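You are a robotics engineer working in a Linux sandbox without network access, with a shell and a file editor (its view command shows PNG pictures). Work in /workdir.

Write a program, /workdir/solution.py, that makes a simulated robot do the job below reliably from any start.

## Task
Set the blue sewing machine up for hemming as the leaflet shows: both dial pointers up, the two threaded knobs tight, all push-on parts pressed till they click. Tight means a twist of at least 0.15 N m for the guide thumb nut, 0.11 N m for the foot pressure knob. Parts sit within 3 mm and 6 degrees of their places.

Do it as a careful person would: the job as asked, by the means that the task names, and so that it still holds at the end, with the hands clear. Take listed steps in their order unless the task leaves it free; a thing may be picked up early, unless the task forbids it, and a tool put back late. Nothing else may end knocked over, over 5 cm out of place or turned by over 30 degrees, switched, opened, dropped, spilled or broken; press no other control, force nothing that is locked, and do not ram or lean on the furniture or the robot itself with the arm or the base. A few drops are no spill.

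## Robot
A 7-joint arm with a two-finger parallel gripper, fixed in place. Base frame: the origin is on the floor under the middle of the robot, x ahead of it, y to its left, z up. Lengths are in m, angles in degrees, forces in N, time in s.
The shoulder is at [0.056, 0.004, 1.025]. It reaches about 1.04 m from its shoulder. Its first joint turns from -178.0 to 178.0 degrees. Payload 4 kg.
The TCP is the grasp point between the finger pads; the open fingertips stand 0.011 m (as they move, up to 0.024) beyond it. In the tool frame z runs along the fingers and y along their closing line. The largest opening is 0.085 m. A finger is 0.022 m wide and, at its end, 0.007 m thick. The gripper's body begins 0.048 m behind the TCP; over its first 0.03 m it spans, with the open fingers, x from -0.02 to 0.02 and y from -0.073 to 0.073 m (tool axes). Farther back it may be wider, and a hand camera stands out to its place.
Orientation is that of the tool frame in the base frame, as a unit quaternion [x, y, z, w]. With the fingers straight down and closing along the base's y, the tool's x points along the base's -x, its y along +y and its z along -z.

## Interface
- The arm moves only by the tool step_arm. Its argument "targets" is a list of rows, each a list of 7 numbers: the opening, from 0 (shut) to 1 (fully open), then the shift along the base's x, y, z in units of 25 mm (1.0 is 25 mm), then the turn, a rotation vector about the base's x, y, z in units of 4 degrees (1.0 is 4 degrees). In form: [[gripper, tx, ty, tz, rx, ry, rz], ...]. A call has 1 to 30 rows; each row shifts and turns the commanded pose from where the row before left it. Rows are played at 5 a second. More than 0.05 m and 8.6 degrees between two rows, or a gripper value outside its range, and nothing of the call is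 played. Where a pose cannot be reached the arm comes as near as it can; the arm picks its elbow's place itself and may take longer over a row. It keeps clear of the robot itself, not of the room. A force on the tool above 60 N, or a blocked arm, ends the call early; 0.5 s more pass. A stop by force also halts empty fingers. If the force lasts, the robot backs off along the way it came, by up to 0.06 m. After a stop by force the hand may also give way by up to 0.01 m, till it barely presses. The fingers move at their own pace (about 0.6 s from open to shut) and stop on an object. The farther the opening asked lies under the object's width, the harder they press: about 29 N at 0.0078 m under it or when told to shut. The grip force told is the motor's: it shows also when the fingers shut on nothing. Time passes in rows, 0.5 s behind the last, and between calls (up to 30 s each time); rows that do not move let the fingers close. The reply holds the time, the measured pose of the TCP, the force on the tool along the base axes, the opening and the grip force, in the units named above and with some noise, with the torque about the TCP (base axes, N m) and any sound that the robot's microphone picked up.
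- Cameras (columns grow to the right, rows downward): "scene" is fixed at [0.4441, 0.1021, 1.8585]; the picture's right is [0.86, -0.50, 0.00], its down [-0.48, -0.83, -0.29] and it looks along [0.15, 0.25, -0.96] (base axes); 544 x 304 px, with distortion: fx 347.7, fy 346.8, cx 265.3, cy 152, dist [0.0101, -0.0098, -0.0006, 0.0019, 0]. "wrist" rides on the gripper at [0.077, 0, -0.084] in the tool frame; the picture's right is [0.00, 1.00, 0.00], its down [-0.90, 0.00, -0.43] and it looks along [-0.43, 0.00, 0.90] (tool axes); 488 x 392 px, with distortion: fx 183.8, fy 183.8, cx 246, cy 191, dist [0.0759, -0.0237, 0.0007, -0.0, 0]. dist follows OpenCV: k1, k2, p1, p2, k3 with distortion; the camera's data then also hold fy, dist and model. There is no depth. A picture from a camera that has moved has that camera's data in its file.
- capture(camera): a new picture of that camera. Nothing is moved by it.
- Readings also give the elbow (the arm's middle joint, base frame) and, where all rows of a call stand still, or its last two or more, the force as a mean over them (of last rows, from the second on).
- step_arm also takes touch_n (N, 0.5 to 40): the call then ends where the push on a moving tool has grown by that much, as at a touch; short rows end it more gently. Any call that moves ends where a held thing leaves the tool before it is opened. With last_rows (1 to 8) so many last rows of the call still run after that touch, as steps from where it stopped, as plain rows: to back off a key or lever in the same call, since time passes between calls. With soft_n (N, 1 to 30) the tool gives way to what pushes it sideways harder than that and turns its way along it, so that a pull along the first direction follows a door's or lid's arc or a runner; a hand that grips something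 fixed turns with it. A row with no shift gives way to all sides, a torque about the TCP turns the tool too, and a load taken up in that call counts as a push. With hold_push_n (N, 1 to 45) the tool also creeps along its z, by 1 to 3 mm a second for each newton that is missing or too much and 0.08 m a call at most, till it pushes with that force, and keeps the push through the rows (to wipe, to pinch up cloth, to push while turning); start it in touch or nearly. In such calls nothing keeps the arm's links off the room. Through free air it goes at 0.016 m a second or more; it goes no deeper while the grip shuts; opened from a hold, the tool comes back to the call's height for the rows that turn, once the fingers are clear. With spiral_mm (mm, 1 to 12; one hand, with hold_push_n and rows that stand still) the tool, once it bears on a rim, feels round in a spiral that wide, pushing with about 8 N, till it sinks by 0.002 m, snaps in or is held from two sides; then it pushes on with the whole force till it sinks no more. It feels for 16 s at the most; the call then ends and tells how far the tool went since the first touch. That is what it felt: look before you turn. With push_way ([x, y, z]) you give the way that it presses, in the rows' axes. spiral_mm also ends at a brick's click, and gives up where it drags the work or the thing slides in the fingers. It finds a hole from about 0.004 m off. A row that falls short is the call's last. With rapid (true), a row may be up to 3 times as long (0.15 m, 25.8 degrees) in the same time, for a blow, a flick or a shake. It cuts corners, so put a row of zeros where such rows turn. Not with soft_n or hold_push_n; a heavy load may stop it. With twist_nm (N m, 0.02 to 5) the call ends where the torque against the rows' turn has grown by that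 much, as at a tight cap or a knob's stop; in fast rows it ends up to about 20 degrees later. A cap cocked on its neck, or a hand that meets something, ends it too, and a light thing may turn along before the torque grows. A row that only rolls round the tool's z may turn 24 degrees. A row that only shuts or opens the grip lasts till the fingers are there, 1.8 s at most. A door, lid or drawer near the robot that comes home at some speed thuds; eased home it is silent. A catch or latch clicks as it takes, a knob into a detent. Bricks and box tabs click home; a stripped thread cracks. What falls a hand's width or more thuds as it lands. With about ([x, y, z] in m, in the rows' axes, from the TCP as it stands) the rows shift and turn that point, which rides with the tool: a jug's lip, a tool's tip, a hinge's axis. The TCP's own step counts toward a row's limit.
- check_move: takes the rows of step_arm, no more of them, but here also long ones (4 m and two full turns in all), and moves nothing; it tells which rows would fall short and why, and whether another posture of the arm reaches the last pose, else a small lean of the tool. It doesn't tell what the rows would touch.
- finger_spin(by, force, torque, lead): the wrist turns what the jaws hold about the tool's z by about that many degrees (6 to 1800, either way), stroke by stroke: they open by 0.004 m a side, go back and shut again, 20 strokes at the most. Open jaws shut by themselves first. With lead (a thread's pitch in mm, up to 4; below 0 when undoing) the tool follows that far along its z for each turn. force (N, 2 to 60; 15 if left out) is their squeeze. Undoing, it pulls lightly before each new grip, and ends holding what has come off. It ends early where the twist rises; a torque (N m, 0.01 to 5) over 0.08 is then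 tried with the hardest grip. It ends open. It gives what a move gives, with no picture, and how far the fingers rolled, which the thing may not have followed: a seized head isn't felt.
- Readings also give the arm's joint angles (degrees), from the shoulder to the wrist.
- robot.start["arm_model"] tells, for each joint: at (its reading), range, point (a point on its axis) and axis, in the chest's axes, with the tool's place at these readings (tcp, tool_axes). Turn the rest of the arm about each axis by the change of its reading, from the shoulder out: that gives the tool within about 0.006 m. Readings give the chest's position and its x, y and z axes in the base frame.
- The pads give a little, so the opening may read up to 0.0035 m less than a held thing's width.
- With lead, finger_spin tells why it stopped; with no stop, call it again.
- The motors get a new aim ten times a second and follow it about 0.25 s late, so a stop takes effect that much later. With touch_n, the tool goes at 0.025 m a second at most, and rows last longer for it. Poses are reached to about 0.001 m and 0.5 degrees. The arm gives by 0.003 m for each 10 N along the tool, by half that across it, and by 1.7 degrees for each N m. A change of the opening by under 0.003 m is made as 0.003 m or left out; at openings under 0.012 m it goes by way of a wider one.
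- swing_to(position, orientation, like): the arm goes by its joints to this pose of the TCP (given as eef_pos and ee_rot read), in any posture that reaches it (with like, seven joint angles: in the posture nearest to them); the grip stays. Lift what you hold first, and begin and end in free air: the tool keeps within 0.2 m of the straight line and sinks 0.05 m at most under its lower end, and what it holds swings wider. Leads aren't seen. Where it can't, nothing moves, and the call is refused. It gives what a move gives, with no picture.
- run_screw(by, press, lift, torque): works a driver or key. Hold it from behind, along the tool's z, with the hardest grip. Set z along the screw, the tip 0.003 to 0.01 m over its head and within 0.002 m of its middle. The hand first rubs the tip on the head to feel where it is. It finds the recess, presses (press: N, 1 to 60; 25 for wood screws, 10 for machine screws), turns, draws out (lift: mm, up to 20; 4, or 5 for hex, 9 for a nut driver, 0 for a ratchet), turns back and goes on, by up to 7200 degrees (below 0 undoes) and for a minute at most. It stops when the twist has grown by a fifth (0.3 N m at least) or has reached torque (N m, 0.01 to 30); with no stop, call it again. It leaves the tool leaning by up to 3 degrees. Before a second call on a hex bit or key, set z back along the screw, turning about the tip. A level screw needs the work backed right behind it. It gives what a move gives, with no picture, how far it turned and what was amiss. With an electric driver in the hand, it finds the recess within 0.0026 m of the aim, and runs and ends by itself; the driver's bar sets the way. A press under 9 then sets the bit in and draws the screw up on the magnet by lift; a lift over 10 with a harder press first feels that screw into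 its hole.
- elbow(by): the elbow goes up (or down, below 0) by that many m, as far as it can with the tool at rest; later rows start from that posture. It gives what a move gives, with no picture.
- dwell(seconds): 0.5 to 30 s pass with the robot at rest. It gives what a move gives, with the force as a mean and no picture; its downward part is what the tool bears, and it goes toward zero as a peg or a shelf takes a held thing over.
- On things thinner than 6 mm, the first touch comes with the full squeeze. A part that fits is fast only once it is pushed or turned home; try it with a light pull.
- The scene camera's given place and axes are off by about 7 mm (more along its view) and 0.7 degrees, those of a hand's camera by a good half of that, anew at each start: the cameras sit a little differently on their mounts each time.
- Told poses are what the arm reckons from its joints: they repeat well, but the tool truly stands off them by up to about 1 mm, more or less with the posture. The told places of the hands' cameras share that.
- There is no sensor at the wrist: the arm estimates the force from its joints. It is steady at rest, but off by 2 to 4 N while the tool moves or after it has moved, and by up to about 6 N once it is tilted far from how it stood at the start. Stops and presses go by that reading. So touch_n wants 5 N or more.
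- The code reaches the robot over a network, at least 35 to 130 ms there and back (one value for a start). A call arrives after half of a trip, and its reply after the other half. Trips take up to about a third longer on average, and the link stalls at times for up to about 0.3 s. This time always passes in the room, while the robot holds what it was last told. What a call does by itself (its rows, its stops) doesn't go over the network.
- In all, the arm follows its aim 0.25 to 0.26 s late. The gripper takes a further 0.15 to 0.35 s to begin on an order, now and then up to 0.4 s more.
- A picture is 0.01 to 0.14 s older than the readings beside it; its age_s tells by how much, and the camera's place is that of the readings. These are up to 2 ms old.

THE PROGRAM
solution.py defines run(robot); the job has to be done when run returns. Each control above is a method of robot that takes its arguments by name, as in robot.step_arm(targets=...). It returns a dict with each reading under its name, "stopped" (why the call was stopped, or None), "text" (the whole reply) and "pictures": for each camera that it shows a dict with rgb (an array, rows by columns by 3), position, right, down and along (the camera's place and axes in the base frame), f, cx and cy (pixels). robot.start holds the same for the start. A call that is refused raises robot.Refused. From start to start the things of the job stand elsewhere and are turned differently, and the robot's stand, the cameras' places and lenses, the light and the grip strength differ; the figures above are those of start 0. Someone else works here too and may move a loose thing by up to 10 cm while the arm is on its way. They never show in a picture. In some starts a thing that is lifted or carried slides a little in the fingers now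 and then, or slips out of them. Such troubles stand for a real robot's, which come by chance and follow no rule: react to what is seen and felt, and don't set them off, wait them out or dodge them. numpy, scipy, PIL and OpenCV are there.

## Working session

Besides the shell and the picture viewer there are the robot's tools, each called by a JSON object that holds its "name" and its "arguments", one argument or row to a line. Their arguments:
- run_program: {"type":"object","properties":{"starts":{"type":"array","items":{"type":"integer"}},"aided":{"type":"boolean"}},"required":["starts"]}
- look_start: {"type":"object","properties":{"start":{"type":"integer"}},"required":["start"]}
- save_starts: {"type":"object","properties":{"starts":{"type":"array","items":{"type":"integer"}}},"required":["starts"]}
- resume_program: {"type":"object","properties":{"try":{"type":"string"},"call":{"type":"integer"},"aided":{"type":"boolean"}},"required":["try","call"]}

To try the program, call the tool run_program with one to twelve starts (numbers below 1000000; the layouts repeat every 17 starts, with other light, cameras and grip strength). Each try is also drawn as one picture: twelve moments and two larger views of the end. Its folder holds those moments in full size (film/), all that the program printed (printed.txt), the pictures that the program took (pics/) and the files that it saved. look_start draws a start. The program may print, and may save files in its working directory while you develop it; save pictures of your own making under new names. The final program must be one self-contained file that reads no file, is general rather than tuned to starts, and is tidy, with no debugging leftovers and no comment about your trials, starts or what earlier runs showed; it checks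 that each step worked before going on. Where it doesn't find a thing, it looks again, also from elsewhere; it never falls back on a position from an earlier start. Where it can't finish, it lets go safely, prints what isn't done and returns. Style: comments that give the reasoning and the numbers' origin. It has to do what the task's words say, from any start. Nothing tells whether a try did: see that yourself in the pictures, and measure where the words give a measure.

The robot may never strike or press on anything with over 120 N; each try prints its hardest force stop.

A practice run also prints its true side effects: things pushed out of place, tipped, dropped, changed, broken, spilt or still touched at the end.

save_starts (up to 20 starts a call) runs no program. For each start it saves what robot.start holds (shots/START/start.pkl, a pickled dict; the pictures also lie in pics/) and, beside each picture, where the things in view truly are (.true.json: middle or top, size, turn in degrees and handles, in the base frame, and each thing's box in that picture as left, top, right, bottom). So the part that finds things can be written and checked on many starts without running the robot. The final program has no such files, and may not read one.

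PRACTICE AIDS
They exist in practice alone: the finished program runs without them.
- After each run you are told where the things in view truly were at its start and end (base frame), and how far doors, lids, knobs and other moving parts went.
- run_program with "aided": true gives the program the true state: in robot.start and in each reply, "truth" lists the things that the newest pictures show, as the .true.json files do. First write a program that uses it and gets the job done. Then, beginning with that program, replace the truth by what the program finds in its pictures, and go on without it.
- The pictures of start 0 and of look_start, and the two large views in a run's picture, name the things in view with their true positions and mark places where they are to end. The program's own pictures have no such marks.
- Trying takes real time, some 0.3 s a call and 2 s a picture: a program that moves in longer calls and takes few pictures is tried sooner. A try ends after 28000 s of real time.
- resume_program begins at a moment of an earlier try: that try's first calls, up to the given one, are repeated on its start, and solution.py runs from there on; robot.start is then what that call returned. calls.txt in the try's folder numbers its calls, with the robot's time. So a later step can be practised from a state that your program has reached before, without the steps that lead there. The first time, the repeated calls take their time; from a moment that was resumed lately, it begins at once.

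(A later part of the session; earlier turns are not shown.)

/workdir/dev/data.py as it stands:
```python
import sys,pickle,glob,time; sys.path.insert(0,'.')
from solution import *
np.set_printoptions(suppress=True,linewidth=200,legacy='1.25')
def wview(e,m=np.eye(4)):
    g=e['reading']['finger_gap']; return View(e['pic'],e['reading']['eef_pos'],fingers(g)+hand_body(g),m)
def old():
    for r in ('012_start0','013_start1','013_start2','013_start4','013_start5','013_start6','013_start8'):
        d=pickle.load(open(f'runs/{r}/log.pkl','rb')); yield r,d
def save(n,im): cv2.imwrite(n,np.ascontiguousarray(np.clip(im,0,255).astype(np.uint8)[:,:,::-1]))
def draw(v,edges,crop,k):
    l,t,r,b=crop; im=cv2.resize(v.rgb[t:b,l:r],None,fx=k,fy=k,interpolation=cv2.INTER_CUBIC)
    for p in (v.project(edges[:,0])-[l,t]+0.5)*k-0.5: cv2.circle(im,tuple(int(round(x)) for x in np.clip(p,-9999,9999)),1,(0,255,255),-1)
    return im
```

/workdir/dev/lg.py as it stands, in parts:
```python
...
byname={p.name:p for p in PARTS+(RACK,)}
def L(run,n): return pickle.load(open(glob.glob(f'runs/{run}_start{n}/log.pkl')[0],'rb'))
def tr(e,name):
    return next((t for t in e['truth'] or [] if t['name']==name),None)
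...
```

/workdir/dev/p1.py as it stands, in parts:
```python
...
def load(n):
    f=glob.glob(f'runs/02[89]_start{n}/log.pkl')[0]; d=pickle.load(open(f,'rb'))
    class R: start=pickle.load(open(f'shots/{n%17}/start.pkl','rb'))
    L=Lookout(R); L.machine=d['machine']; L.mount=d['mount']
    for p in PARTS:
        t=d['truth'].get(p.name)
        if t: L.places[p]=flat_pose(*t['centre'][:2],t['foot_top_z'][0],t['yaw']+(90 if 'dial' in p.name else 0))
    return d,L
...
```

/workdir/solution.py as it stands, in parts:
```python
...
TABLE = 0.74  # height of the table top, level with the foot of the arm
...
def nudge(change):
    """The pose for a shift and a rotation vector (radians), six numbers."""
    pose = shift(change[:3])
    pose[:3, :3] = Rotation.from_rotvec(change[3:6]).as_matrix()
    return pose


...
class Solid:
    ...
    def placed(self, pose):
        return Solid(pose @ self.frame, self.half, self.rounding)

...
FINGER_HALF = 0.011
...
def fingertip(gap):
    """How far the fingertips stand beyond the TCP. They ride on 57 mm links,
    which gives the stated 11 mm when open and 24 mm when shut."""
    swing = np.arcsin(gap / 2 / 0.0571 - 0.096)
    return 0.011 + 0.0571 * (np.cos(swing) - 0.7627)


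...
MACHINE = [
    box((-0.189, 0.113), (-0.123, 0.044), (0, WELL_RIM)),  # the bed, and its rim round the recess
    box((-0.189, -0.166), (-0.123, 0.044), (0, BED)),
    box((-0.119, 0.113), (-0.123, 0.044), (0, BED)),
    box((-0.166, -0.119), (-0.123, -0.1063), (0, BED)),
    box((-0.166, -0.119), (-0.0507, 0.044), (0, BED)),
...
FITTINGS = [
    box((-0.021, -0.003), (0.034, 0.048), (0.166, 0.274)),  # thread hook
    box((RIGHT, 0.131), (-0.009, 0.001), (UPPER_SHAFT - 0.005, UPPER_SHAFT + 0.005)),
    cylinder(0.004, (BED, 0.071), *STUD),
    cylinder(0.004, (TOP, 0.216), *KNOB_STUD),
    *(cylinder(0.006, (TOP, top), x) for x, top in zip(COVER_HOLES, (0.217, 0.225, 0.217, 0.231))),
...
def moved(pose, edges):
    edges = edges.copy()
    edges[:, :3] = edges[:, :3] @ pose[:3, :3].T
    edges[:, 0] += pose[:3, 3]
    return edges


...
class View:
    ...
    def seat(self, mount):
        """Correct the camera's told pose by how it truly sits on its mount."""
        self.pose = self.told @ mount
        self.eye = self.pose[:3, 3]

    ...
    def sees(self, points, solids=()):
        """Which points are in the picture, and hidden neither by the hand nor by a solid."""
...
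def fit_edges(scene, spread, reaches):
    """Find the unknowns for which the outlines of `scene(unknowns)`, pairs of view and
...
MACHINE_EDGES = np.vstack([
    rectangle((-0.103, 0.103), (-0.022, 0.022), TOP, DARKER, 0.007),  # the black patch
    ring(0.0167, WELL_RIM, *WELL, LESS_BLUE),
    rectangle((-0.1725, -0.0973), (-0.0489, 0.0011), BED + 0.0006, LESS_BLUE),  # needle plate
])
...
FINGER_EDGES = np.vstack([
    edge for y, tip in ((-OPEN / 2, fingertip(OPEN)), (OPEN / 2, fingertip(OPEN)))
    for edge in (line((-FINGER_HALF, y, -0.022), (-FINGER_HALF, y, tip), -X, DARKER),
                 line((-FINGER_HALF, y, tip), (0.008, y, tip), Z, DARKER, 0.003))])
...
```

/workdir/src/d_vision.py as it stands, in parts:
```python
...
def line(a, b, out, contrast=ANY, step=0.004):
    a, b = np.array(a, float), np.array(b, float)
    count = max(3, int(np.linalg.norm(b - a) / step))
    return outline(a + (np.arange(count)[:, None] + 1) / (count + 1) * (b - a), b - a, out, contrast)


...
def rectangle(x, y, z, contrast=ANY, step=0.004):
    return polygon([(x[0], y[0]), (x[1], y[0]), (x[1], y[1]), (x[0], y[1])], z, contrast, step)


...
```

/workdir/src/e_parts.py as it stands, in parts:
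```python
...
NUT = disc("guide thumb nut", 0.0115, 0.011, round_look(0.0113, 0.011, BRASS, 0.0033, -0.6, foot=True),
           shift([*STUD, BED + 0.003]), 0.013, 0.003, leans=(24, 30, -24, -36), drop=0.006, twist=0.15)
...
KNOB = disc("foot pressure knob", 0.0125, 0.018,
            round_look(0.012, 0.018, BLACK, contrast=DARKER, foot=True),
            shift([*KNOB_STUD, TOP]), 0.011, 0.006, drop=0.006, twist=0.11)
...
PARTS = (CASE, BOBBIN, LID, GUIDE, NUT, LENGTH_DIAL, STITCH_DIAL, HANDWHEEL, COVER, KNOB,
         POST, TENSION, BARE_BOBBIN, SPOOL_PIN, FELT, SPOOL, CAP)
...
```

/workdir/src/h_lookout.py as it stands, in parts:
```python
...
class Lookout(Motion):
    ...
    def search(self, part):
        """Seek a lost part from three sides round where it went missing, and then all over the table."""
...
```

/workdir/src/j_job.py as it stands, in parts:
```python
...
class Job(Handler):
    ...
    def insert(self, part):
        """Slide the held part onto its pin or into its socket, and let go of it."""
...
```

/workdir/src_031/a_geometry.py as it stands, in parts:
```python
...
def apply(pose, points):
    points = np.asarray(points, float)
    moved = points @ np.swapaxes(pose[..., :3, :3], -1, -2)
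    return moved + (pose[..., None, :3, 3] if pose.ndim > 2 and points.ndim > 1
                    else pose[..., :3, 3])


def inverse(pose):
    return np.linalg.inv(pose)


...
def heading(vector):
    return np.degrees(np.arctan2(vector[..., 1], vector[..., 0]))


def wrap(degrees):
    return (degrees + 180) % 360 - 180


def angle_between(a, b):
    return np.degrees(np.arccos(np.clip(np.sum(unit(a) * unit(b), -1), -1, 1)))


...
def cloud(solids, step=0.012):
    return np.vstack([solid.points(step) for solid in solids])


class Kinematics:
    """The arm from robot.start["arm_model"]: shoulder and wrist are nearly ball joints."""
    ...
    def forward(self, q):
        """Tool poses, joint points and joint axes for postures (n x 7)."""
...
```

```bash
cd /workdir && export OMP_NUM_THREADS=1 OPENBLAS_NUM_THREADS=1 && cat > dev/c3.py <<'E'
from lg import *
for f in sorted(glob.glob(f'runs/{sys.argv[1]}_start*/log.pkl')):
    d=pickle.load(open(f,'rb')); n=f.split('start')[1][:-8]; Mi=inverse(d['machine']); out=[]; last=None
    for i,e in enumerate(d['log']):
        T=tr(e,sys.argv[2])
        if T:
            c=(apply(Mi,T['centre'])*1e3).round(1)
            if abs(c[2]-float(sys.argv[3]))<60 and (last is None or np.abs(c-last).max()>0.7):
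                out.append(f"{i}:{e['part'].split()[-1] if e['part'] else ''}{c.tolist()}y{wrap(T['yaw']-heading(d['machine'][:3,0])):.1f}t{T['tilt']}"); last=c
    print(n,' '.join(out))
E
python3 dev/c3.py 032 "top cover" 211; python3 dev/c3.py 031 "top cover" 211; python3 - <<'E'
import sys; sys.path.insert(0,'dev')
from lg import *
d=L('032',19); print(tr(d['log'][56],'top cover'))
E
```

```text
18 58:cover[-0.9, 0.9, 262.0]y0.0t0 59:cover[-0.9, -0.1, 223.0]y0.0t0 65:post[-1.9, 0.9, 211.0]y0.0t0
19 55:cover[-2.3, -0.8, 261.0]y0.1t1 56:cover[-1.6, -0.1, 223.0]y0.1t0 94:post[-1.6, -1.6, 211.0]y0.1t0 116:wheel[-2.3, -0.8, 211.0]y0.1t0
20 38:cover[-1.4, 0.6, 262.0]y0.1t0 39:cover[-2.8, 2.0, 211.0]y0.1t0
21 54:cover[-0.4, -0.0, 258.0]y-0.1t4 55:cover[-0.4, 1.0, 211.0]y-0.1t0
23 56:cover[-2.1, -0.1, 262.0]y0.1t0 57:cover[-1.1, -0.1, 211.0]y0.1t0
24 57:cover[-1.7, 0.3, 262.0]y0.0t0 58:cover[-1.0, -0.4, 211.0]y0.0t0
25 59:cover[-0.7, -0.3, 262.0]y-0.0t0 60:cover[-0.7, -0.3, 223.0]y-0.0t0 66:post[-1.7, -0.3, 211.0]y-0.0t0
28 56:cover[-0.7, -0.3, 263.0]y0.0t0 57:cover[-0.0, 0.4, 211.0]y0.0t0
29 47:cover[-0.6, -0.1, 261.0]y-0.1t0 48:cover[-1.6, -0.1, 211.0]y-0.1t0
31 45:cover[-0.7, -0.2, 262.0]y-0.0t1 46:cover[0.3, -0.2, 223.0]y-0.0t0 52:post[-0.7, -0.2, 211.0]y-0.0t0
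32 51:cover[-0.8, 0.5, 262.0]y0.0t0 52:cover[-0.8, 0.5, 223.0]y0.0t0 72:wheel[-1.8, 0.5, 211.0]y0.0t0
33 52:cover[-1.4, -0.3, 263.0]y0.2t0 53:cover[-1.4, 1.1, 211.0]y0.2t0
17 
22 40:cover[-0.4, 0.2, 261.0]y-0.1t1 41:cover[-1.1, -0.5, 211.0]y-0.1t0
26 49:cover[-1.6, 0.3, 261.0]y0.0t0 50:cover[-1.6, 0.3, 211.0]y0.0t0
27 42:cover[-0.6, -0.1, 262.0]y-0.2t1 43:cover[-0.6, 1.4, 211.0]y-0.2t0
30 56:cover[-0.9, 0.4, 262.0]y-0.0t1 57:cover[-0.9, 0.4, 211.0]y-0.0t0
{'name': 'top cover', 'centre': [0.385, -0.443, 0.963], 'size': [0.218, 0.056, 0.012], 'yaw': -135.0, 'tilt': 0, 'foot_top_z': [0.957, 0.969]}
```

```bash
cd /workdir && export OMP_NUM_THREADS=1 OPENBLAS_NUM_THREADS=1 && cat > dev/z1.py <<'E'
from lg import *
import solution as S
for f in sorted(glob.glob(f'runs/{sys.argv[1]}_start*/log.pkl')):
    d=pickle.load(open(f,'rb')); n=f.split('start')[1][:-8]; M=d['machine']; Mi=inverse(M); out=[]
    for c in d['calls']:
        if c['stack'].endswith('press') and 'touch_n' in c['opt']:
            p=byname[c['part']]
            if p.clicks: continue
            z=apply(c['tool'],[[s*FINGER_HALF,0,fingertip(0)] for s in(-1,1)])[:,2].min()-TABLE
            out.append(f"{p.name.split()[-1][:5]}{(z-p.seat[2,3]-p.height)*1e3:+.1f}")
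    views=[wview(e,d['mount']) for e in d['log'][:14]]
    solids=[s.placed(M) for s in MACHINE+FITTINGS]
    shown=[(v,MACHINE_EDGES[v.sees(moved(M,MACHINE_EDGES)[:,0],solids)]) for v in views]; shown=[(v,e) for v,e in shown if len(e)>25]
    def scene(x):
        pose=M@nudge(np.r_[x[:3],x[10:12],x[3]]); seat=d['mount']@nudge(x[4:10])
        for v in views: v.seat(seat)
        return [(v,moved(pose,e)) for v,e in shown]+[(v,moved(v.tool,FINGER_EDGES)) for v in views]
    x,sh=fit_edges(scene,np.array([.01,.01,.003,.03]+[.004]*3+[.006]*3+[1e-6]*2),(2,1.5,1.5))
    print(n,' '.join(out),'| vis',(x[:3]*1e3).round(1),(x[4:7]*1e3).round(1),(d['mount'][:3,3]*1e3).round(1))
E
python3 dev/z1.py 032; python3 dev/c3.py 032 "hem guide" 63 | cut -c1-250
```

```text
18 case-0.5 bobbi-1.5 nut-0.3 nut-0.4 knob-0.4 knob-0.5 | vis [-0.1  0.1 -0.6] [-0.1 -0.2  0.2] [ 0.5 -0.8 -2.6]
19 case-0.5 bobbi-1.1 nut-0.3 nut-0.3 | vis [-0.  0.  0.] [-0.  0. -0.] [ 3.5 -0.9 -1.6]
20 case-1.2 bobbi-2.1 nut-1.1 knob-1.0 knob-1.2 | vis [-0.   0.  -0.2] [ 0. -0.  0.] [-1.   3.3  1.9]
21 case-0.3 bobbi-1.0 nut-0.2 nut-0.2 knob-0.2 knob-0.3 | vis [-0.   0.  -0.7] [ 0.1 -0.2  0.2] [ 3.2  6.4 -2.4]
23 case+0.7 bobbi-0.1 nut+0.3 nut+0.4 knob+1.0 knob+0.8 | vis [-0.1 -0.   0.7] [-0.   0.2 -0.2] [-3.9  0.7  4.7]
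24 case-0.4 bobbi-1.2 nut-0.3 nut-0.4 knob-0.3 knob-0.3 | vis [ 0.   0.  -0.1] [-0. -0.  0.] [-1.3  1.5 -0.1]
25 case-0.7 bobbi-1.3 nut-0.7 nut-0.6 knob-0.3 knob-0.6 | vis [ 0.1  0.1 -0.6] [ 0.2 -0.1  0.1] [ 2.2  0.6 -1.8]
28 case-0.5 bobbi-1.3 nut-0.2 nut-0.2 knob-0.3 knob-0.4 | vis [-0.   0.2 -0.5] [0.2 0.  0. ] [ 1.1 -0.4  9. ]
29 case-0.4 bobbi-1.3 nut-0.1 nut-0.4 knob-0.2 knob-0.2 | vis [ 0.  -0.  -0.5] [ 0.1 -0.2  0.2] [ 0.1 -3.   1.5]
31 case-0.6 bobbi-1.4 nut-0.3 nut-0.8 nut-0.5 knob-0.2 knob-0.3 | vis [ 0.  -0.  -0.2] [ 0.  -0.1  0.1] [0.6 0.3 4.3]
32 case-0.5 bobbi-1.4 nut-1.0 nut-0.8 knob-0.9 knob-0.6 | vis [ 0.   0.2 -0.5] [ 0.  -0.   0.1] [4.  1.3 2.1]
33 case-1.5 nut+1.3 nut+0.2 nut-0.3 knob-1.6 knob-1.5 | vis [-0.2  0.8 -1.4] [-0.1  0.   0.1] [-4.8  3.6 -5.1]
18 0:[-331.9, -205.2, 8.0]y165.0t0 28:guide[-72.9, -80.1, 104.0]y0.0t1 29:guide[-71.9, -81.1, 63.0]y0.0t0
19 0:[-360.6, -146.5, 8.0]y28.1t0 28:guide[-73.6, -82.3, 104.0]y0.1t0 29:guide[-72.2, -82.3, 63.0]y-0.9t0
20 0:[-301.4, -225.7, 8.0]y-131.9t0 24:guide[-72.6, -79.5, 105.0]y0.1t1 25:guide[-72.6, -79.5, 63.0]y0.1t0
21 0:[-292.8, -212.4, 8.0]y121.9t0 24:guide[-72.6, -80.9, 104.0]y-0.1t0 25:guide[-71.6, -80.9, 63.0]y-0.1t0
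23 0:[-437.9, -104.7, 8.0]y128.1t0 37:guide[-74.0, -83.2, 103.0]y0.1t1 38:guide[-72.0, -81.2, 63.0]y1.1t0
24 0:[-216.6, -223.2, 8.0]y-162.0t0 24:guide[-73.8, -81.7, 104.0]y0.0t0 25:guide[-71.7, -81.0, 66.0]y-1.0t4 32:nut[-71.0, -80.3, 63.0]y-1.0t0
25 0:[-422.7, -98.2, 8.0]y-170.0t0 25:guide[-344.8, -211.2, 48.0]y180.0t1 26:guide[-344.8, -210.2, 8.0]y180.0t0 27:guide[-73.7, -81.3, 104.0]y-0.0t0 28:guide[-72.7, -81.3, 63.0]y-0.0t0
28 0:[-383.9, -154.5, 8.0]y119.0t0 24:guide[-73.5, -81.7, 104.0]y0.0t0 25:guide[-70.7, -80.2, 63.0]y-2.0t0
29 0:[-296.8, -185.6, 8.0]y-178.1t0 24:guide[-336.7, -97.6, 8.0]y178.9t0 28:guide[-72.7, -82.0, 104.0]y-0.1t0 29:guide[-71.7, -81.0, 63.0]y-0.1t0
31 0:[-162.8, -225.1, 8.0]y88.0t0 24:guide[-73.7, -82.2, 104.0]y-0.0t0 25:guide[-71.7, -81.2, 63.0]y-0.0t0
32 0:[-268.8, -164.5, 8.0]y-59.0t0 24:guide[-73.8, -81.5, 104.0]y0.0t0 25:guide[-72.8, -80.5, 63.0]y0.0t0
33 0:[-331.8, -230.3, 8.0]y-171.8t0 36:guide[-75.5, -79.0, 103.0]y1.2t1 37:guide[-71.9, -79.7, 63.0]y1.2t0
```

```bash
cd /workdir && export OMP_NUM_THREADS=1 OPENBLAS_NUM_THREADS=1 && python3 dev/lg.py 032 33 "nut" 'insert$|bring$|wind$|press$|check' | grep -v rapid | cut -c1-110 | awk 'NR<22 || NR>66' | cut -c1-100 | head -75
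```

```text
   pic39 (array([-71.2, -80.4, 103. ]), -128, 0)
443 insert st1  [-67.6 -84.7 108.1] F [ 2  0 -1] Tz0.06 g22.4 
444 insert st1  [-68.7 -84.3 108.2] F [ 2 -1 -1] Tz-0.03 g22.4 
446 insert st5 touch=7 [-67.3 -84.8  93.8] F [3 2 0] Tz-0.05 g22.4 stop 5: touch
448 insert st1  [-68.7 -85.2  93.7] F [4 1 0] Tz0.02 g28.0 
449 insert st2  [-68.5 -84.8 126.1] F [ 1 -1 -1] Tz-0.26 g28.0 
459 wind st1  [-65.1 -85.1 116.6] F [ 0  0 -3] Tz-0.13 g30.8 
460 wind st1  [-64.9 -84.8 105.4] F [ 1  0 -2] Tz-0.10 g30.8 
461 wind st1  [-66.3 -84.5 105.9] F [ 2  0 -2] Tz-0.09 g30.8 
462 wind st4 touch=8 [-65.4 -84.6  94.1] F [ 2  0 -2] Tz-0.09 g30.8 
463 wind st1  [-64.4 -83.8  94.3] F [ 3  1 -1] Tz-0.19 g22.4 
466 wind st12  [-71.8 -85.9  94.1] F [4 2 2] Tz-0.31 g22.4 
468 wind st1  [-73.7 -85.9  93.2] F [1 1 0] Tz-0.23 g31.2 
471 wind st1  [-64.2 -84.   93.1] F [ 2  3 -2] Tz-0.21 g22.4 
474 wind st12  [-71.9 -86.3  93.2] F [6 1 0] Tz-0.28 g22.4 
476 wind st1  [-71.9 -86.3  93.2] F [ 0  0 -1] Tz-0.34 g31.2 
480 wind st1  [-66.5 -82.   93.6] F [ 2  5 -2] Tz-0.16 g22.4 
483 wind st12  [-70.4 -84.   93.4] F [ 6  2 -1] Tz-0.27 g22.4 
485 wind st1  [-70.4 -84.   93.4] F [ 0  0 -1] Tz-0.27 g30.8 
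488 wind st1  [-65.8 -82.9  92.9] F [ 7  9 -3] Tz-0.49 g22.4 
491 wind st12  [-71.2 -84.9  92.9] F [10  2 -1] Tz-0.19 g22.4 
619 wind st1  [-70.9 -85.   89.2] F [ 3  1 -2] Tz-0.26 g31.2 
623 wind st1  [-66.3 -82.7  89.2] F [5 3 0] Tz-0.17 g22.4 
626 wind st12  [-71.  -85.   88.9] F [5 0 0] Tz-0.17 g22.4 
627 wind st1  [-71. -85.  89.] F [ 1 -2  0] Tz-0.17 g31.2 
631 wind st1  [-66.3 -82.9  89.2] F [ 3  5 -1] Tz-0.18 g22.4 
634 wind st12  [-71.2 -85.6  89.3] F [6 3 0] Tz-0.26 g22.4 
636 wind st1  [-71.1 -85.7  89.3] F [1 1 0] Tz-0.23 g31.2 
640 wind st1  [-67.1 -82.2  88.7] F [ 3  5 -2] Tz-0.19 g22.4 
643 wind st12  [-70.6 -84.6  88.8] F [8 3 0] Tz-0.22 g22.4 
645 wind st1  [-70.6 -84.6  88.8] F [2 0 0] Tz-0.20 g31.2 
648 wind st1  [-66.8 -82.7  88. ] F [ 6  7 -2] Tz-0.01 g22.4 
651 wind st12  [-70.8 -84.9  88.2] F [8 4 0] Tz-0.36 g22.4 
653 wind st1  [-70.8 -84.9  88.1] F [1 1 0] Tz-0.35 g31.2 
657 wind st1  [-66.4 -83.1  88.7] F [ 4  6 -2] Tz-0.16 g22.4 
660 wind st12  [-70.9 -85.4  88.6] F [8 2 1] Tz-0.14 g22.4 
661 wind st1  [-70.9 -85.5  88.4] F [ 2  0 -1] Tz-0.10 g31.2 
665 wind st2  [-69.1 -85.1 116.5] F [ 1  0 -2] Tz-0.09 g31.2 
667 press st1  [-69.  -85.2 116.6] F [ 1  0 -2] Tz-0.09 g0.0 
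674 press st1  [-74.  -74.7 113.4] F [ 2  0 -1] Tz-0.20 g0.0 
674 press st1  [-74.9 -75.3 112.2] F [ 2  0 -2] Tz0.00 g0.0 
676 press st5 touch=7 [-74.1 -74.3  97. ] F [ 1 -1  0] Tz-0.10 g0.0 stop 5: touch
677 press st2  [-74.2 -74.6 127.2] F [ 1 -1 -2] Tz-0.21 g0.0 
686 wind st1  [-65.5 -84.1 118.1] F [ 0  0 -1] Tz-0.10 g30.8 
687 wind st1  [-65.3 -85.2 100. ] F [ 0  0 -1] Tz-0.05 g30.8 
687 wind st1  [-66.3 -84.6 101.5] F [ 1  0 -1] Tz-0.10 g30.8 
689 wind st4 touch=8 [-65.3 -84.8  88.8] F [ 1 -1 -1] Tz0.03 g30.8 
690 wind st1  [-64.4 -84.2  88.8] F [ 2  2 -1] Tz-0.22 g22.4 
693 wind st12  [-72.1 -86.   89.1] F [4 2 0] Tz-0.48 g22.4 
694 wind st3  [-72.1 -86.1  89.1] F [4 2 0] Tz-0.47 g22.4 
695 wind st1  [-74.3 -86.   89. ] F [ 2  2 -1] Tz-0.36 g31.2 
699 wind st1  [-64.1 -84.   88.7] F [ 3  2 -2] Tz-0.18 g22.4 
702 wind st12  [-72.3 -86.3  88.5] F [5 0 0] Tz-0.29 g22.4 
703 wind st3  [-72.3 -86.3  88.5] F [5 0 0] Tz-0.27 g22.4 
704 wind st1  [-74.7 -84.9  88.5] F [2 0 0] Tz-0.08 g31.2 
708 wind st1  [-64.1 -84.1  88.1] F [ 3  3 -2] Tz-0.13 g22.4 
711 wind st12  [-72.1 -86.4  88. ] F [4 0 0] Tz-0.23 g22.4 
712 wind st3  [-72.1 -86.4  88. ] F [4 0 0] Tz-0.24 g22.4 
713 wind st1  [-74.6 -84.8  88.1] F [2 1 0] Tz-0.18 g31.2 
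717 wind st1  [-63.8 -84.6  88.8] F [ 2  2 -1] Tz-0.41 g22.4 
720 wind st12  [-72.2 -86.8  88.6] F [ 5 -4  1] Tz-0.07 g22.4 
721 wind st3  [-72.2 -86.8  88.5] F [ 5 -4  2] Tz-0.08 g22.4 
723 wind st1  [-72.2 -86.8  88.6] F [ 2 -2 -1] Tz-0.02 g31.2 
726 wind st1  [-66.4 -82.2  87.7] F [ 2  2 -2] Tz-0.27 g22.0 
729 wind st12  [-70.4 -84.1  87.6] F [9 4 0] Tz-0.25 g22.0 
730 wind st3  [-70.4 -84.1  87.6] F [10  4  0] Tz-0.22 g22.0 
732 wind st1  [-70.4 -84.1  87.6] F [3 0 0] Tz-0.24 g31.2 
736 wind st1  [-66.3 -82.4  88.5] F [ 6  9 -2] Tz-0.25 g22.4 
739 wind st12  [-70.6 -84.3  88.2] F [10  1  3] Tz-0.34 g22.4 
740 wind st3  [-70.6 -84.3  88.2] F [10  1  4] Tz-0.33 g22.4 
742 wind st1  [-70.8 -84.1  88. ] F [ 1  0 -2] Tz-0.43 g31.2 
745 wind st2  [-70.1 -87.  116.8] F [0 0 0] Tz-0.35 g31.2 
746 press st1  [-70.  -87.  116.6] F [0 0 0] Tz-0.35 g0.0 
754 press st1  [-73.9 -75.4 112.1] F [ 0 -1 -2] Tz-0.03 g0.0 
755 press st1  [-74.  -74.1 113.1] F [ 1  0 -2] Tz-0.08 g0.0 
```

```bash
cd /workdir && export OMP_NUM_THREADS=1 OPENBLAS_NUM_THREADS=1 && python3 dev/lg.py 032 20 "nut" 'insert$|bring$|wind$|press$|check' 560 625 | cut -c1-120 | tail -32
```

```text
560 wind st1  [-64.3 -85.6  87.9] F [ 0  2 -1] Tz-0.15 g22.4 
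563 wind st12  [-76.5 -86.2  88. ] F [0 0 1] Tz0.20 g22.4 
564 wind st1  [-75.1 -87.2  86.8] F [3 0 0] Tz0.10 g31.3 
566 wind st7 rapid=True [-64.9 -85.2  88.2] F [ 0  0 -1] Tz-0.19 g31.3 
568 wind st1  [-64.8 -85.   88.1] F [ 0  1 -1] Tz-0.18 g22.4 
571 wind st12  [-75.9 -85.5  88. ] F [0 4 2] Tz0.14 g22.4 
572 wind st1  [-75.8 -85.9  87.9] F [2 0 1] Tz-0.01 g31.3 
574 wind st7 rapid=True [-63.4 -87.4  87.2] F [0 0 0] Tz-0.07 g31.3 
576 wind st1  [-62.9 -86.6  87.1] F [1 2 0] Tz-0.13 g22.4 
579 wind st12  [-77.6 -87.9  86.8] F [-2 -2  0] Tz-0.06 g22.4 
580 wind st1  [-76.1 -87.1  86.7] F [ 1 -1  0] Tz-0.13 g31.3 
582 wind st7 rapid=True [-64.4 -85.5  87.3] F [1 0 0] Tz-0.09 g31.3 
584 wind st2  [-64.  -85.7 117.4] F [ 0  0 -1] Tz-0.23 g31.3 
586 press st1  [-64.1 -85.8 117.2] F [ 0  0 -2] Tz-0.22 g0.0 
594 press st1  [-72.1 -80.1 111.5] F [ 0 -1  1] Tz-0.08 g0.0 
595 press st1  [-71.1 -79.5 112.5] F [0 0 0] Tz-0.07 g0.0 
597 press st6 touch=7 [-71.4 -80.   94. ] F [ 0 -1  4] Tz0.02 g0.0 
598 press st2  [-72.1 -79.6 122.5] F [ 0 -1 -2] Tz-0.25 g0.0 
604 wind st1  [-64.5 -85.9 117.1] F [ 0 -1 -1] Tz-0.24 g30.8 
605 wind st1  [-64.1 -85.2  97.8] F [ 0 -1  0] Tz-0.18 g30.8 
606 wind st1  [-63.8 -85.2  97.9] F [ 0 -1  0] Tz-0.18 g30.8 
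607 wind st3 touch=8 [-64.8 -86.1  85.8] F [ 1 -1  0] Tz-0.04 g30.8 
608 wind st1  [-64.4 -85.5  86.1] F [2 1 0] Tz-0.09 g22.4 
611 wind st12  [-77.1 -87.1  87.3] F [-2  0 -1] Tz0.29 g22.4 
612 wind st3  [-77.  -87.   87.3] F [-2  0 -2] Tz0.21 g22.4 
614 wind st1  [-77.  -87.   87.4] F [1 0 0] Tz0.00 g31.3 
617 wind st7 rapid=True [-62.7 -86.1  87.4] F [1 0 0] Tz-0.16 g31.3 
618 wind st1  [-62.9 -86.3  87.4] F [ 1 -1  0] Tz-0.15 g22.4 
620 wind st12  [-66.  -89.7  94.7] F [1 0 2] Tz-0.14 g0.0 stop 6: the held thing left the tool
```

```bash
cd /workdir && export OMP_NUM_THREADS=1 OPENBLAS_NUM_THREADS=1 && python3 - <<'E'
import sys; sys.path.insert(0,'dev')
from lg import *
d=L('032',33); Mi=inverse(d['machine'])
for c in d['calls']:
    if c['part']=='guide thumb nut' and 686<c['t']<742:
        T=Mi@c['tool']; tip=apply(T,[FINGER_HALF,0,fingertip(0.023)])
        print(round(c['t']),c['n'],'R' if c['opt'].get('rapid') else ' ',(tip*1e3).round(1),round(heading(T[:3,1]),1),round(angle_between(T[:3,2],-Z),1),c['q'].round().astype(int),np.round(np.array(c['F'])@Mi[:3,:3].T).astype(int),c['text'][:120])
d=L('032',20)
print([c['text'] for c in d['calls'] if c['part']=='guide thumb nut' and 619<c['t']<621])
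E
```

```text
687 1   [-67.4 -83.6  73.5] -127.5 30.1 [ 42  47  52 107 -71  73 -38] [ 0  0 -1] 
687 1   [-68.4 -83.   75. ] -127.5 30.1 [ 43  47  52 107 -71  73 -38] [ 1  0 -1] 
689 4   [-67.5 -83.3  62.3] -127.5 30.1 [ 42  48  51 107 -72  72 -37] [ 1 -1 -1] 
690 1   [-66.3 -82.3  62.3] -127.6 30.1 [ 42  48  51 108 -73  72 -36] [ 2  2 -1] 
693 12   [-70.3 -84.1  62.6] 142.3 29.9 [  72   37   45  128 -104    9 -110] [4 2 0] 
694 3   [-70.3 -84.2  62.6] 142.3 29.9 [  72   37   45  128 -104   10 -110] [4 2 0] 
695 1   [-72.5 -84.1  62.5] 142.3 29.9 [  72   37   44  128 -104    9 -110] [ 2  2 -1] 
698 7 R [-67.5 -84.6  61.9] -127.3 29.8 [ 41  47  50 107 -71  71 -37] [ 0  1 -1] 
699 1   [-66.  -82.4  62.2] -127.4 29.8 [ 41  47  50 107 -72  71 -37] [ 3  2 -2] 
702 12   [-70.6 -84.3  62. ] 142.2 30.2 [  72   37   46  128 -108   10 -106] [5 0 0] 
703 3   [-70.6 -84.3  62. ] 142.3 30.2 [  72   37   46  128 -108   10 -106] [5 0 0] 
704 1   [-73.2 -82.7  62. ] 142.5 30.1 [  72   37   46  128 -108   11 -106] [2 0 0] 
707 7 R [-67.3 -83.8  61.4] -127.7 29.8 [ 41  47  49 108 -71  70 -37] [ 2  0 -1] 
708 1   [-66.  -82.5  61.6] -127.9 29.9 [ 41  47  49 108 -71  70 -37] [ 3  3 -2] 
711 12   [-70.3 -84.4  61.5] 142.5 30.3 [  72   37   46  128 -109   10 -105] [4 0 0] 
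712 3   [-70.3 -84.4  61.5] 142.5 30.3 [  72   37   46  128 -109   10 -105] [4 0 0] 
713 1   [-73.  -82.6  61.6] 142.7 30.3 [  72   37   46  128 -110   11 -104] [2 1 0] 
716 7 R [-67.3 -84.4  62. ] -127.6 29.8 [ 41  47  49 108 -71  70 -37] [ 1 -1 -1] 
717 1   [-65.6 -82.8  62.3] -127.7 29.8 [ 41  47  49 108 -71  70 -37] [ 2  2 -1] 
720 12   [-70.5 -84.7  62.1] 142.1 30.2 [  72   37   45  128 -109   10 -105] [ 5 -4  1] 
721 3   [-70.5 -84.7  62. ] 142.0 30.2 [  72   37   45  128 -109   10 -105] [ 5 -4  2] 
723 1   [-70.5 -84.7  62.1] 142.0 30.2 [  72   37   45  128 -109   10 -105] [ 2 -2 -1] 
725 7 R [-70.  -82.3  61.1] -126.8 30.1 [ 40  47  48 107 -70  71 -38] [ 0 -1 -2] 
726 1   [-68.6 -80.7  61.2] -127.1 30.2 [ 40  47  48 107 -71  70 -38] [ 2  2 -2] 
729 12   [-68.6 -82.2  61.1] 141.9 30.2 [  70   37   43  128 -109    8 -105] [9 4 0] 
730 3   [-68.6 -82.2  61.1] 141.9 30.2 [  70   37   43  128 -109    8 -105] [10  4  0] 
732 1   [-68.6 -82.2  61.1] 142.0 30.2 [  70   37   43  128 -109    8 -105] [3 0 0] 
734 7 R [-71.6 -84.4  61.6] -126.8 29.7 [ 40  46  47 108 -70  69 -38] [2 2 0] 
736 1   [-68.2 -80.8  62. ] -127.0 29.8 [ 40  46  47 107 -70  69 -38] [ 6  9 -2] 
739 12   [-68.8 -82.1  61.7] 142.1 30.4 [  71   37   44  128 -111    9 -103] [10  1  3] 
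740 3   [-68.8 -82.2  61.7] 142.1 30.4 [  71   37   44  128 -111    9 -103] [10  1  4] 
742 1   [-69.  -82.   61.5] 142.5 30.2 [  70   36   43  128 -111    9 -103] [ 1  0 -2] 
['stopped in row 6: the held thing left the tool; the commanded pose is now the measured one', '']
```

```bash
cd /workdir && export OMP_NUM_THREADS=1 OPENBLAS_NUM_THREADS=1 && cat > dev/cm.py <<'E'
# cm.py run start t0 t1 : measured minus commanded position
from lg import *
d=L(*sys.argv[1:3]); Mi=inverse(d['machine']); t0,t1=map(float,sys.argv[3:5]); cmd=None
for c in d['calls']:
    if c['c']=='swing_to': cmd=np.array(c['pos'])
    elif c['rows'] and cmd is not None: cmd=cmd+np.array(c['rows'])[:,1:4].sum(0)*0.025
    if 'commanded pose is now' in c['text'] or 'hold_push_n' in c['opt']: cmd=c['tool'][:3,3].copy()
    if t0<c['t']<t1 and cmd is not None: print(round(c['t']),c['c'][:2],c['n'],'R' if c['opt'].get('rapid') else ' ',((c['tool'][:3,3]-cmd)@Mi[:3,:3].T*1e3).round(1),np.round(np.array(c['F'])@Mi[:3,:3].T).astype(int),f"g{c['gap']*1e3:.0f}",c['text'][:60])
E
python3 dev/cm.py 032 33 676 760
```

```text
676 st 5   [-0.7  0.   4.4] [ 1 -1  0] g0 stopped in row 5: the force on the tool changed by as much a
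677 st 2   [-0.8 -0.3  4.6] [ 1 -1 -2] g0 
679 st 2   [-0.6 -0.1  5. ] [ 2  0 -2] g0 
682 sw 0   [-0.2  0.   0.4] [ 1  0 -2] g0 
683 st 2   [ 0.2 -0.4  0.3] [ 1  0 -2] g0 
684 st 1   [ 0.3 -0.7 -0. ] [ 1  0 -2] g0 
685 st 1   [-0.6 -0.5 -0.4] [ 0  0 -2] g0 
686 st 1   [0.2 0.  0.6] [ 0  0 -1] g31 
687 st 1   [ 0.3 -0.3 -0.2] [ 0  0 -1] g31 
687 st 1   [-0.6  0.1  0.5] [ 1  0 -1] g31 
689 st 4   [-0.5  0.1  0.4] [ 1 -1 -1] g31 
690 st 1   [0.4 0.8 0.4] [ 2  2 -1] g22 
693 st 12   [1.8 0.2 1. ] [4 2 0] g22 
694 st 3   [1.8 0.1 1. ] [4 2 0] g22 
695 st 1   [-0.4  0.2  0.9] [ 2  2 -1] g31 
698 st 7 R [-0.4 -1.   0.7] [ 0  1 -1] g31 
699 st 1   [1.  1.1 1. ] [ 3  2 -2] g22 
702 st 12   [ 1.6 -1.3  0.9] [5 0 0] g22 
703 st 3   [ 1.6 -1.3  0.9] [5 0 0] g22 
704 st 1   [-0.7  0.2  0.9] [2 0 0] g31 
707 st 7 R [-0.6 -0.3  0.4] [ 2  0 -1] g31 
708 st 1   [0.6 1.  0.6] [ 3  3 -2] g22 
711 st 12   [ 1.6 -0.7  0.4] [4 0 0] g22 
712 st 3   [ 1.6 -0.7  0.4] [4 0 0] g22 
713 st 1   [-0.8  1.   0.5] [2 1 0] g31 
716 st 7 R [-0.8 -0.2  0.9] [ 1 -1 -1] g31 
717 st 1   [0.8 1.3 1.2] [ 2  2 -1] g22 
720 st 12   [ 1.4 -0.9  1.7] [ 5 -4  1] g22 
721 st 3   [ 1.4 -0.9  1.6] [ 5 -4  2] g22 
723 st 1   [ 1.4 -0.9  1.7] [ 2 -2 -1] g31 
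725 st 7 R [-1.   0.3  1.4] [ 0 -1 -2] g31 
726 st 1   [0.4 1.8 1.5] [ 2  2 -2] g22 
729 st 12   [3.  2.2 1.5] [9 4 0] g22 
730 st 3   [3.  2.2 1.5] [10  4  0] g22 
732 st 1   [3.  2.2 1.5] [3 0 0] g31 
734 st 7 R [-1.3  1.3  2. ] [2 2 0] g32 
736 st 1   [2.1 4.7 2.4] [ 6  9 -2] g22 
739 st 12   [2.6 3.1 2.7] [10  1  3] g22 
740 st 3   [2.6 3.1 2.7] [10  1  4] g22 
742 st 1   [2.3 3.3 2.5] [ 1  0 -2] g31 
744 st 7 R [-0.   1.1  2.3] [ 4  1 -2] g32 
745 st 2   [-2.3  1.2  1.8] [0 0 0] g31 
746 st 1   [-2.2  1.3  1.6] [0 0 0] g0 
748 st 2   [-1.7  1.2  2. ] [ 1  0 -2] g0 
751 sw 0   [-0.2 -0.3  0.6] [1 0 1] g0 
752 st 2   [-0.4 -0.5 -0.2] [1 0 1] g0 
753 st 1   [0.3 0.  0.2] [1 0 1] g0 
754 st 1   [-0.4  0.5  0.6] [2 0 0] g0 
754 st 1   [-0.2 -0.1  0. ] [ 0 -1 -2] g0 
755 st 1   [-0.1  0.5  0.5] [ 1  0 -2] g0 
757 st 6   [-0.1 -0.6  3.7] [ 0 -1  1] g0 stopped in row 6: the force on the tool changed by as much a
758 st 2   [-0.1 -0.2  3.2] [ 1  1 -1] g0 
760 st 2   [-0.1 -0.5  3.4] [ 2  0 -1] g0 
```

```bash
cd /workdir && export OMP_NUM_THREADS=1 OPENBLAS_NUM_THREADS=1 && cat > dev/tw.py <<'E'
# tw.py run : twist about the knob's axis at rest in the grip, against that after opening
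from lg import *
for f in sorted(glob.glob(f'runs/{sys.argv[1]}_start*/log.pkl')):
    d=pickle.load(open(f,'rb')); n=f.split('start')[1][:-8]; M=d['machine']; C=d['calls']; s=f"{n} grip {np.median([c['ff'] for c in C if c['ff']>15]):.0f}"
    for p in (NUT,KNOB):
        ax=(M@p.seat)[:3,3]; tz=lambda c:c['T'][2]+np.cross(c['tool'][:3,3]-ax,c['F'])[2]
        v=[(tz(c)-tz(C[i+1]),Rotation.from_matrix(C[i+1]['tool'][:3,:3]@c['tool'][:3,:3].T).as_rotvec(degrees=True)[2]) for i,c in enumerate(C) if c['part']==p.name and c['stack'].endswith('wind') and c['n']==3 and c['ff']>15 and not np.any(np.array(c['rows'])[:,1:])]
        s+=f" | {p.name[-4:]} "+' '.join(f'{a:.2f}' for a,b in v)
    print(s)
E
python3 dev/tw.py 032
```

```text
18 grip 37 |  nut 0.11 -0.04 0.09 0.02 | knob 0.31 0.31 0.28 0.26
19 grip 36 |  nut 0.15 0.17 0.13 -0.03 0.06 | knob 
20 grip 32 |  nut 0.19 | knob 0.09 0.13 0.07 0.12
21 grip 38 |  nut -0.15 0.18 0.29 0.08 | knob 0.32 0.47 0.24 0.30
23 grip 32 |  nut 0.01 0.12 -0.07 -0.05 | knob 0.14 0.14 0.15 0.07 0.15
24 grip 32 |  nut 0.26 0.02 0.06 0.02 | knob 0.25 0.27 0.25 0.24
25 grip 31 |  nut 0.08 0.06 0.17 0.08 | knob 0.26 0.12 0.29 0.24
28 grip 38 |  nut 0.28 0.22 0.02 0.03 | knob 0.13 0.14 0.13 0.28
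29 grip 34 |  nut 0.11 -0.03 -0.06 0.12 | knob 0.17 0.17 0.14 0.17
31 grip 39 |  nut 0.01 0.01 0.08 -0.01 -0.15 -0.07 -0.01 -0.01 | knob 0.27 0.20 0.24 0.25
32 grip 39 |  nut -0.03 0.18 0.13 -0.05 0.13 | knob 0.14 0.20 0.36 0.33
33 grip 35 |  nut -0.10 -0.17 -0.04 -0.04 0.04 0.13 -0.02 0.05 -0.01 -0.04 | knob 0.22 0.13 0.16 0.15
```

View /workdir/runs/032_start19/film.png

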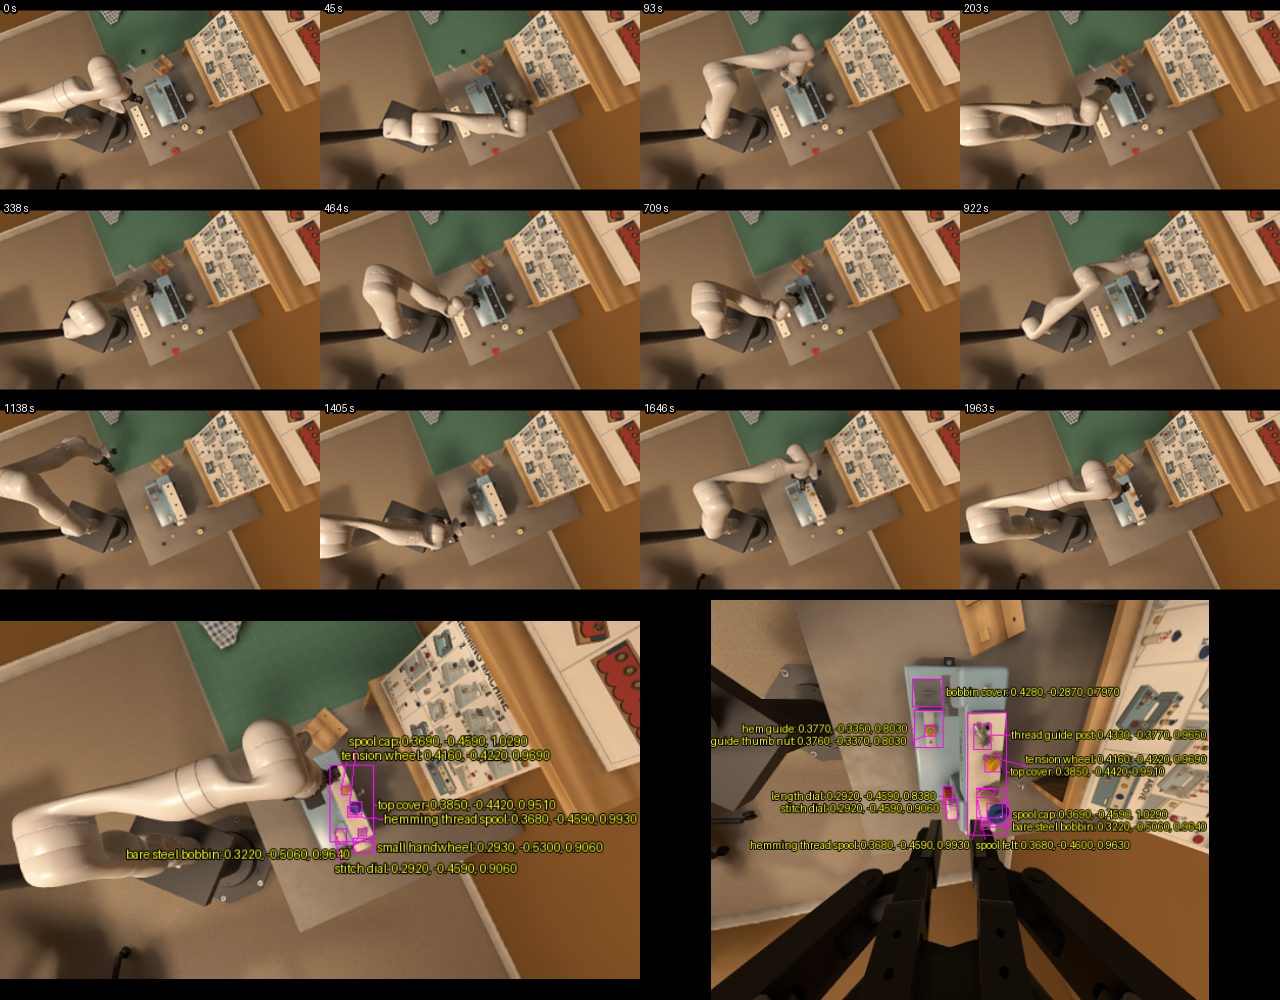

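```bash
cd /workdir && export OMP_NUM_THREADS=1 OPENBLAS_NUM_THREADS=1 && cat > dev/pa.py <<'E'
# pa.py run : paths of carried parts (top view and front view)
from lg import *
im=np.full((560,1400,3),255,np.uint8)
top=lambda p:(int((p[0]+.55)*700),int((.3-p[1])*700)); fr=lambda p:(int(700+(p[0]+.55)*700),int((.7-p[2])*700))
for s in MACHINE:
    c=cloud([s]); a,b=c.min(0),c.max(0); cv2.rectangle(im,top(a),top(b),(0,0,0),1); cv2.rectangle(im,fr(a),fr(b),(0,0,0),1)
cv2.line(im,top((-.55,-.3)),top((.45,-.3)),(0,0,0),2)
tot=0
for f in sorted(glob.glob(f'runs/{sys.argv[1]}_start*/log.pkl'))[:int(sys.argv[2])]:
    d=pickle.load(open(f,'rb')); Mi=inverse(d['machine']); C=d['calls']; K=Kinematics(d['start'])
    for a,c in zip(C,C[1:]):
        if c['ff']>15 and c['gap']>0.001 and re.search('bring|pick',c['stack']):
            P=apply(Mi,K.forward(np.linspace(a['q'],c['q'],8))[0][:,:3,3]); k=[p.name for p in PARTS].index(c['part'])
            col=(255,0,0) if k<5 else (0,150,0) if k<8 else (0,0,255)
            for p,q in zip(P,P[1:]): cv2.line(im,top(p),top(q),col,1); cv2.line(im,fr(p),fr(q),col,1)
save('v/a.png',im)
E
python3 dev/pa.py 032 8
```

```text
(no output)
```

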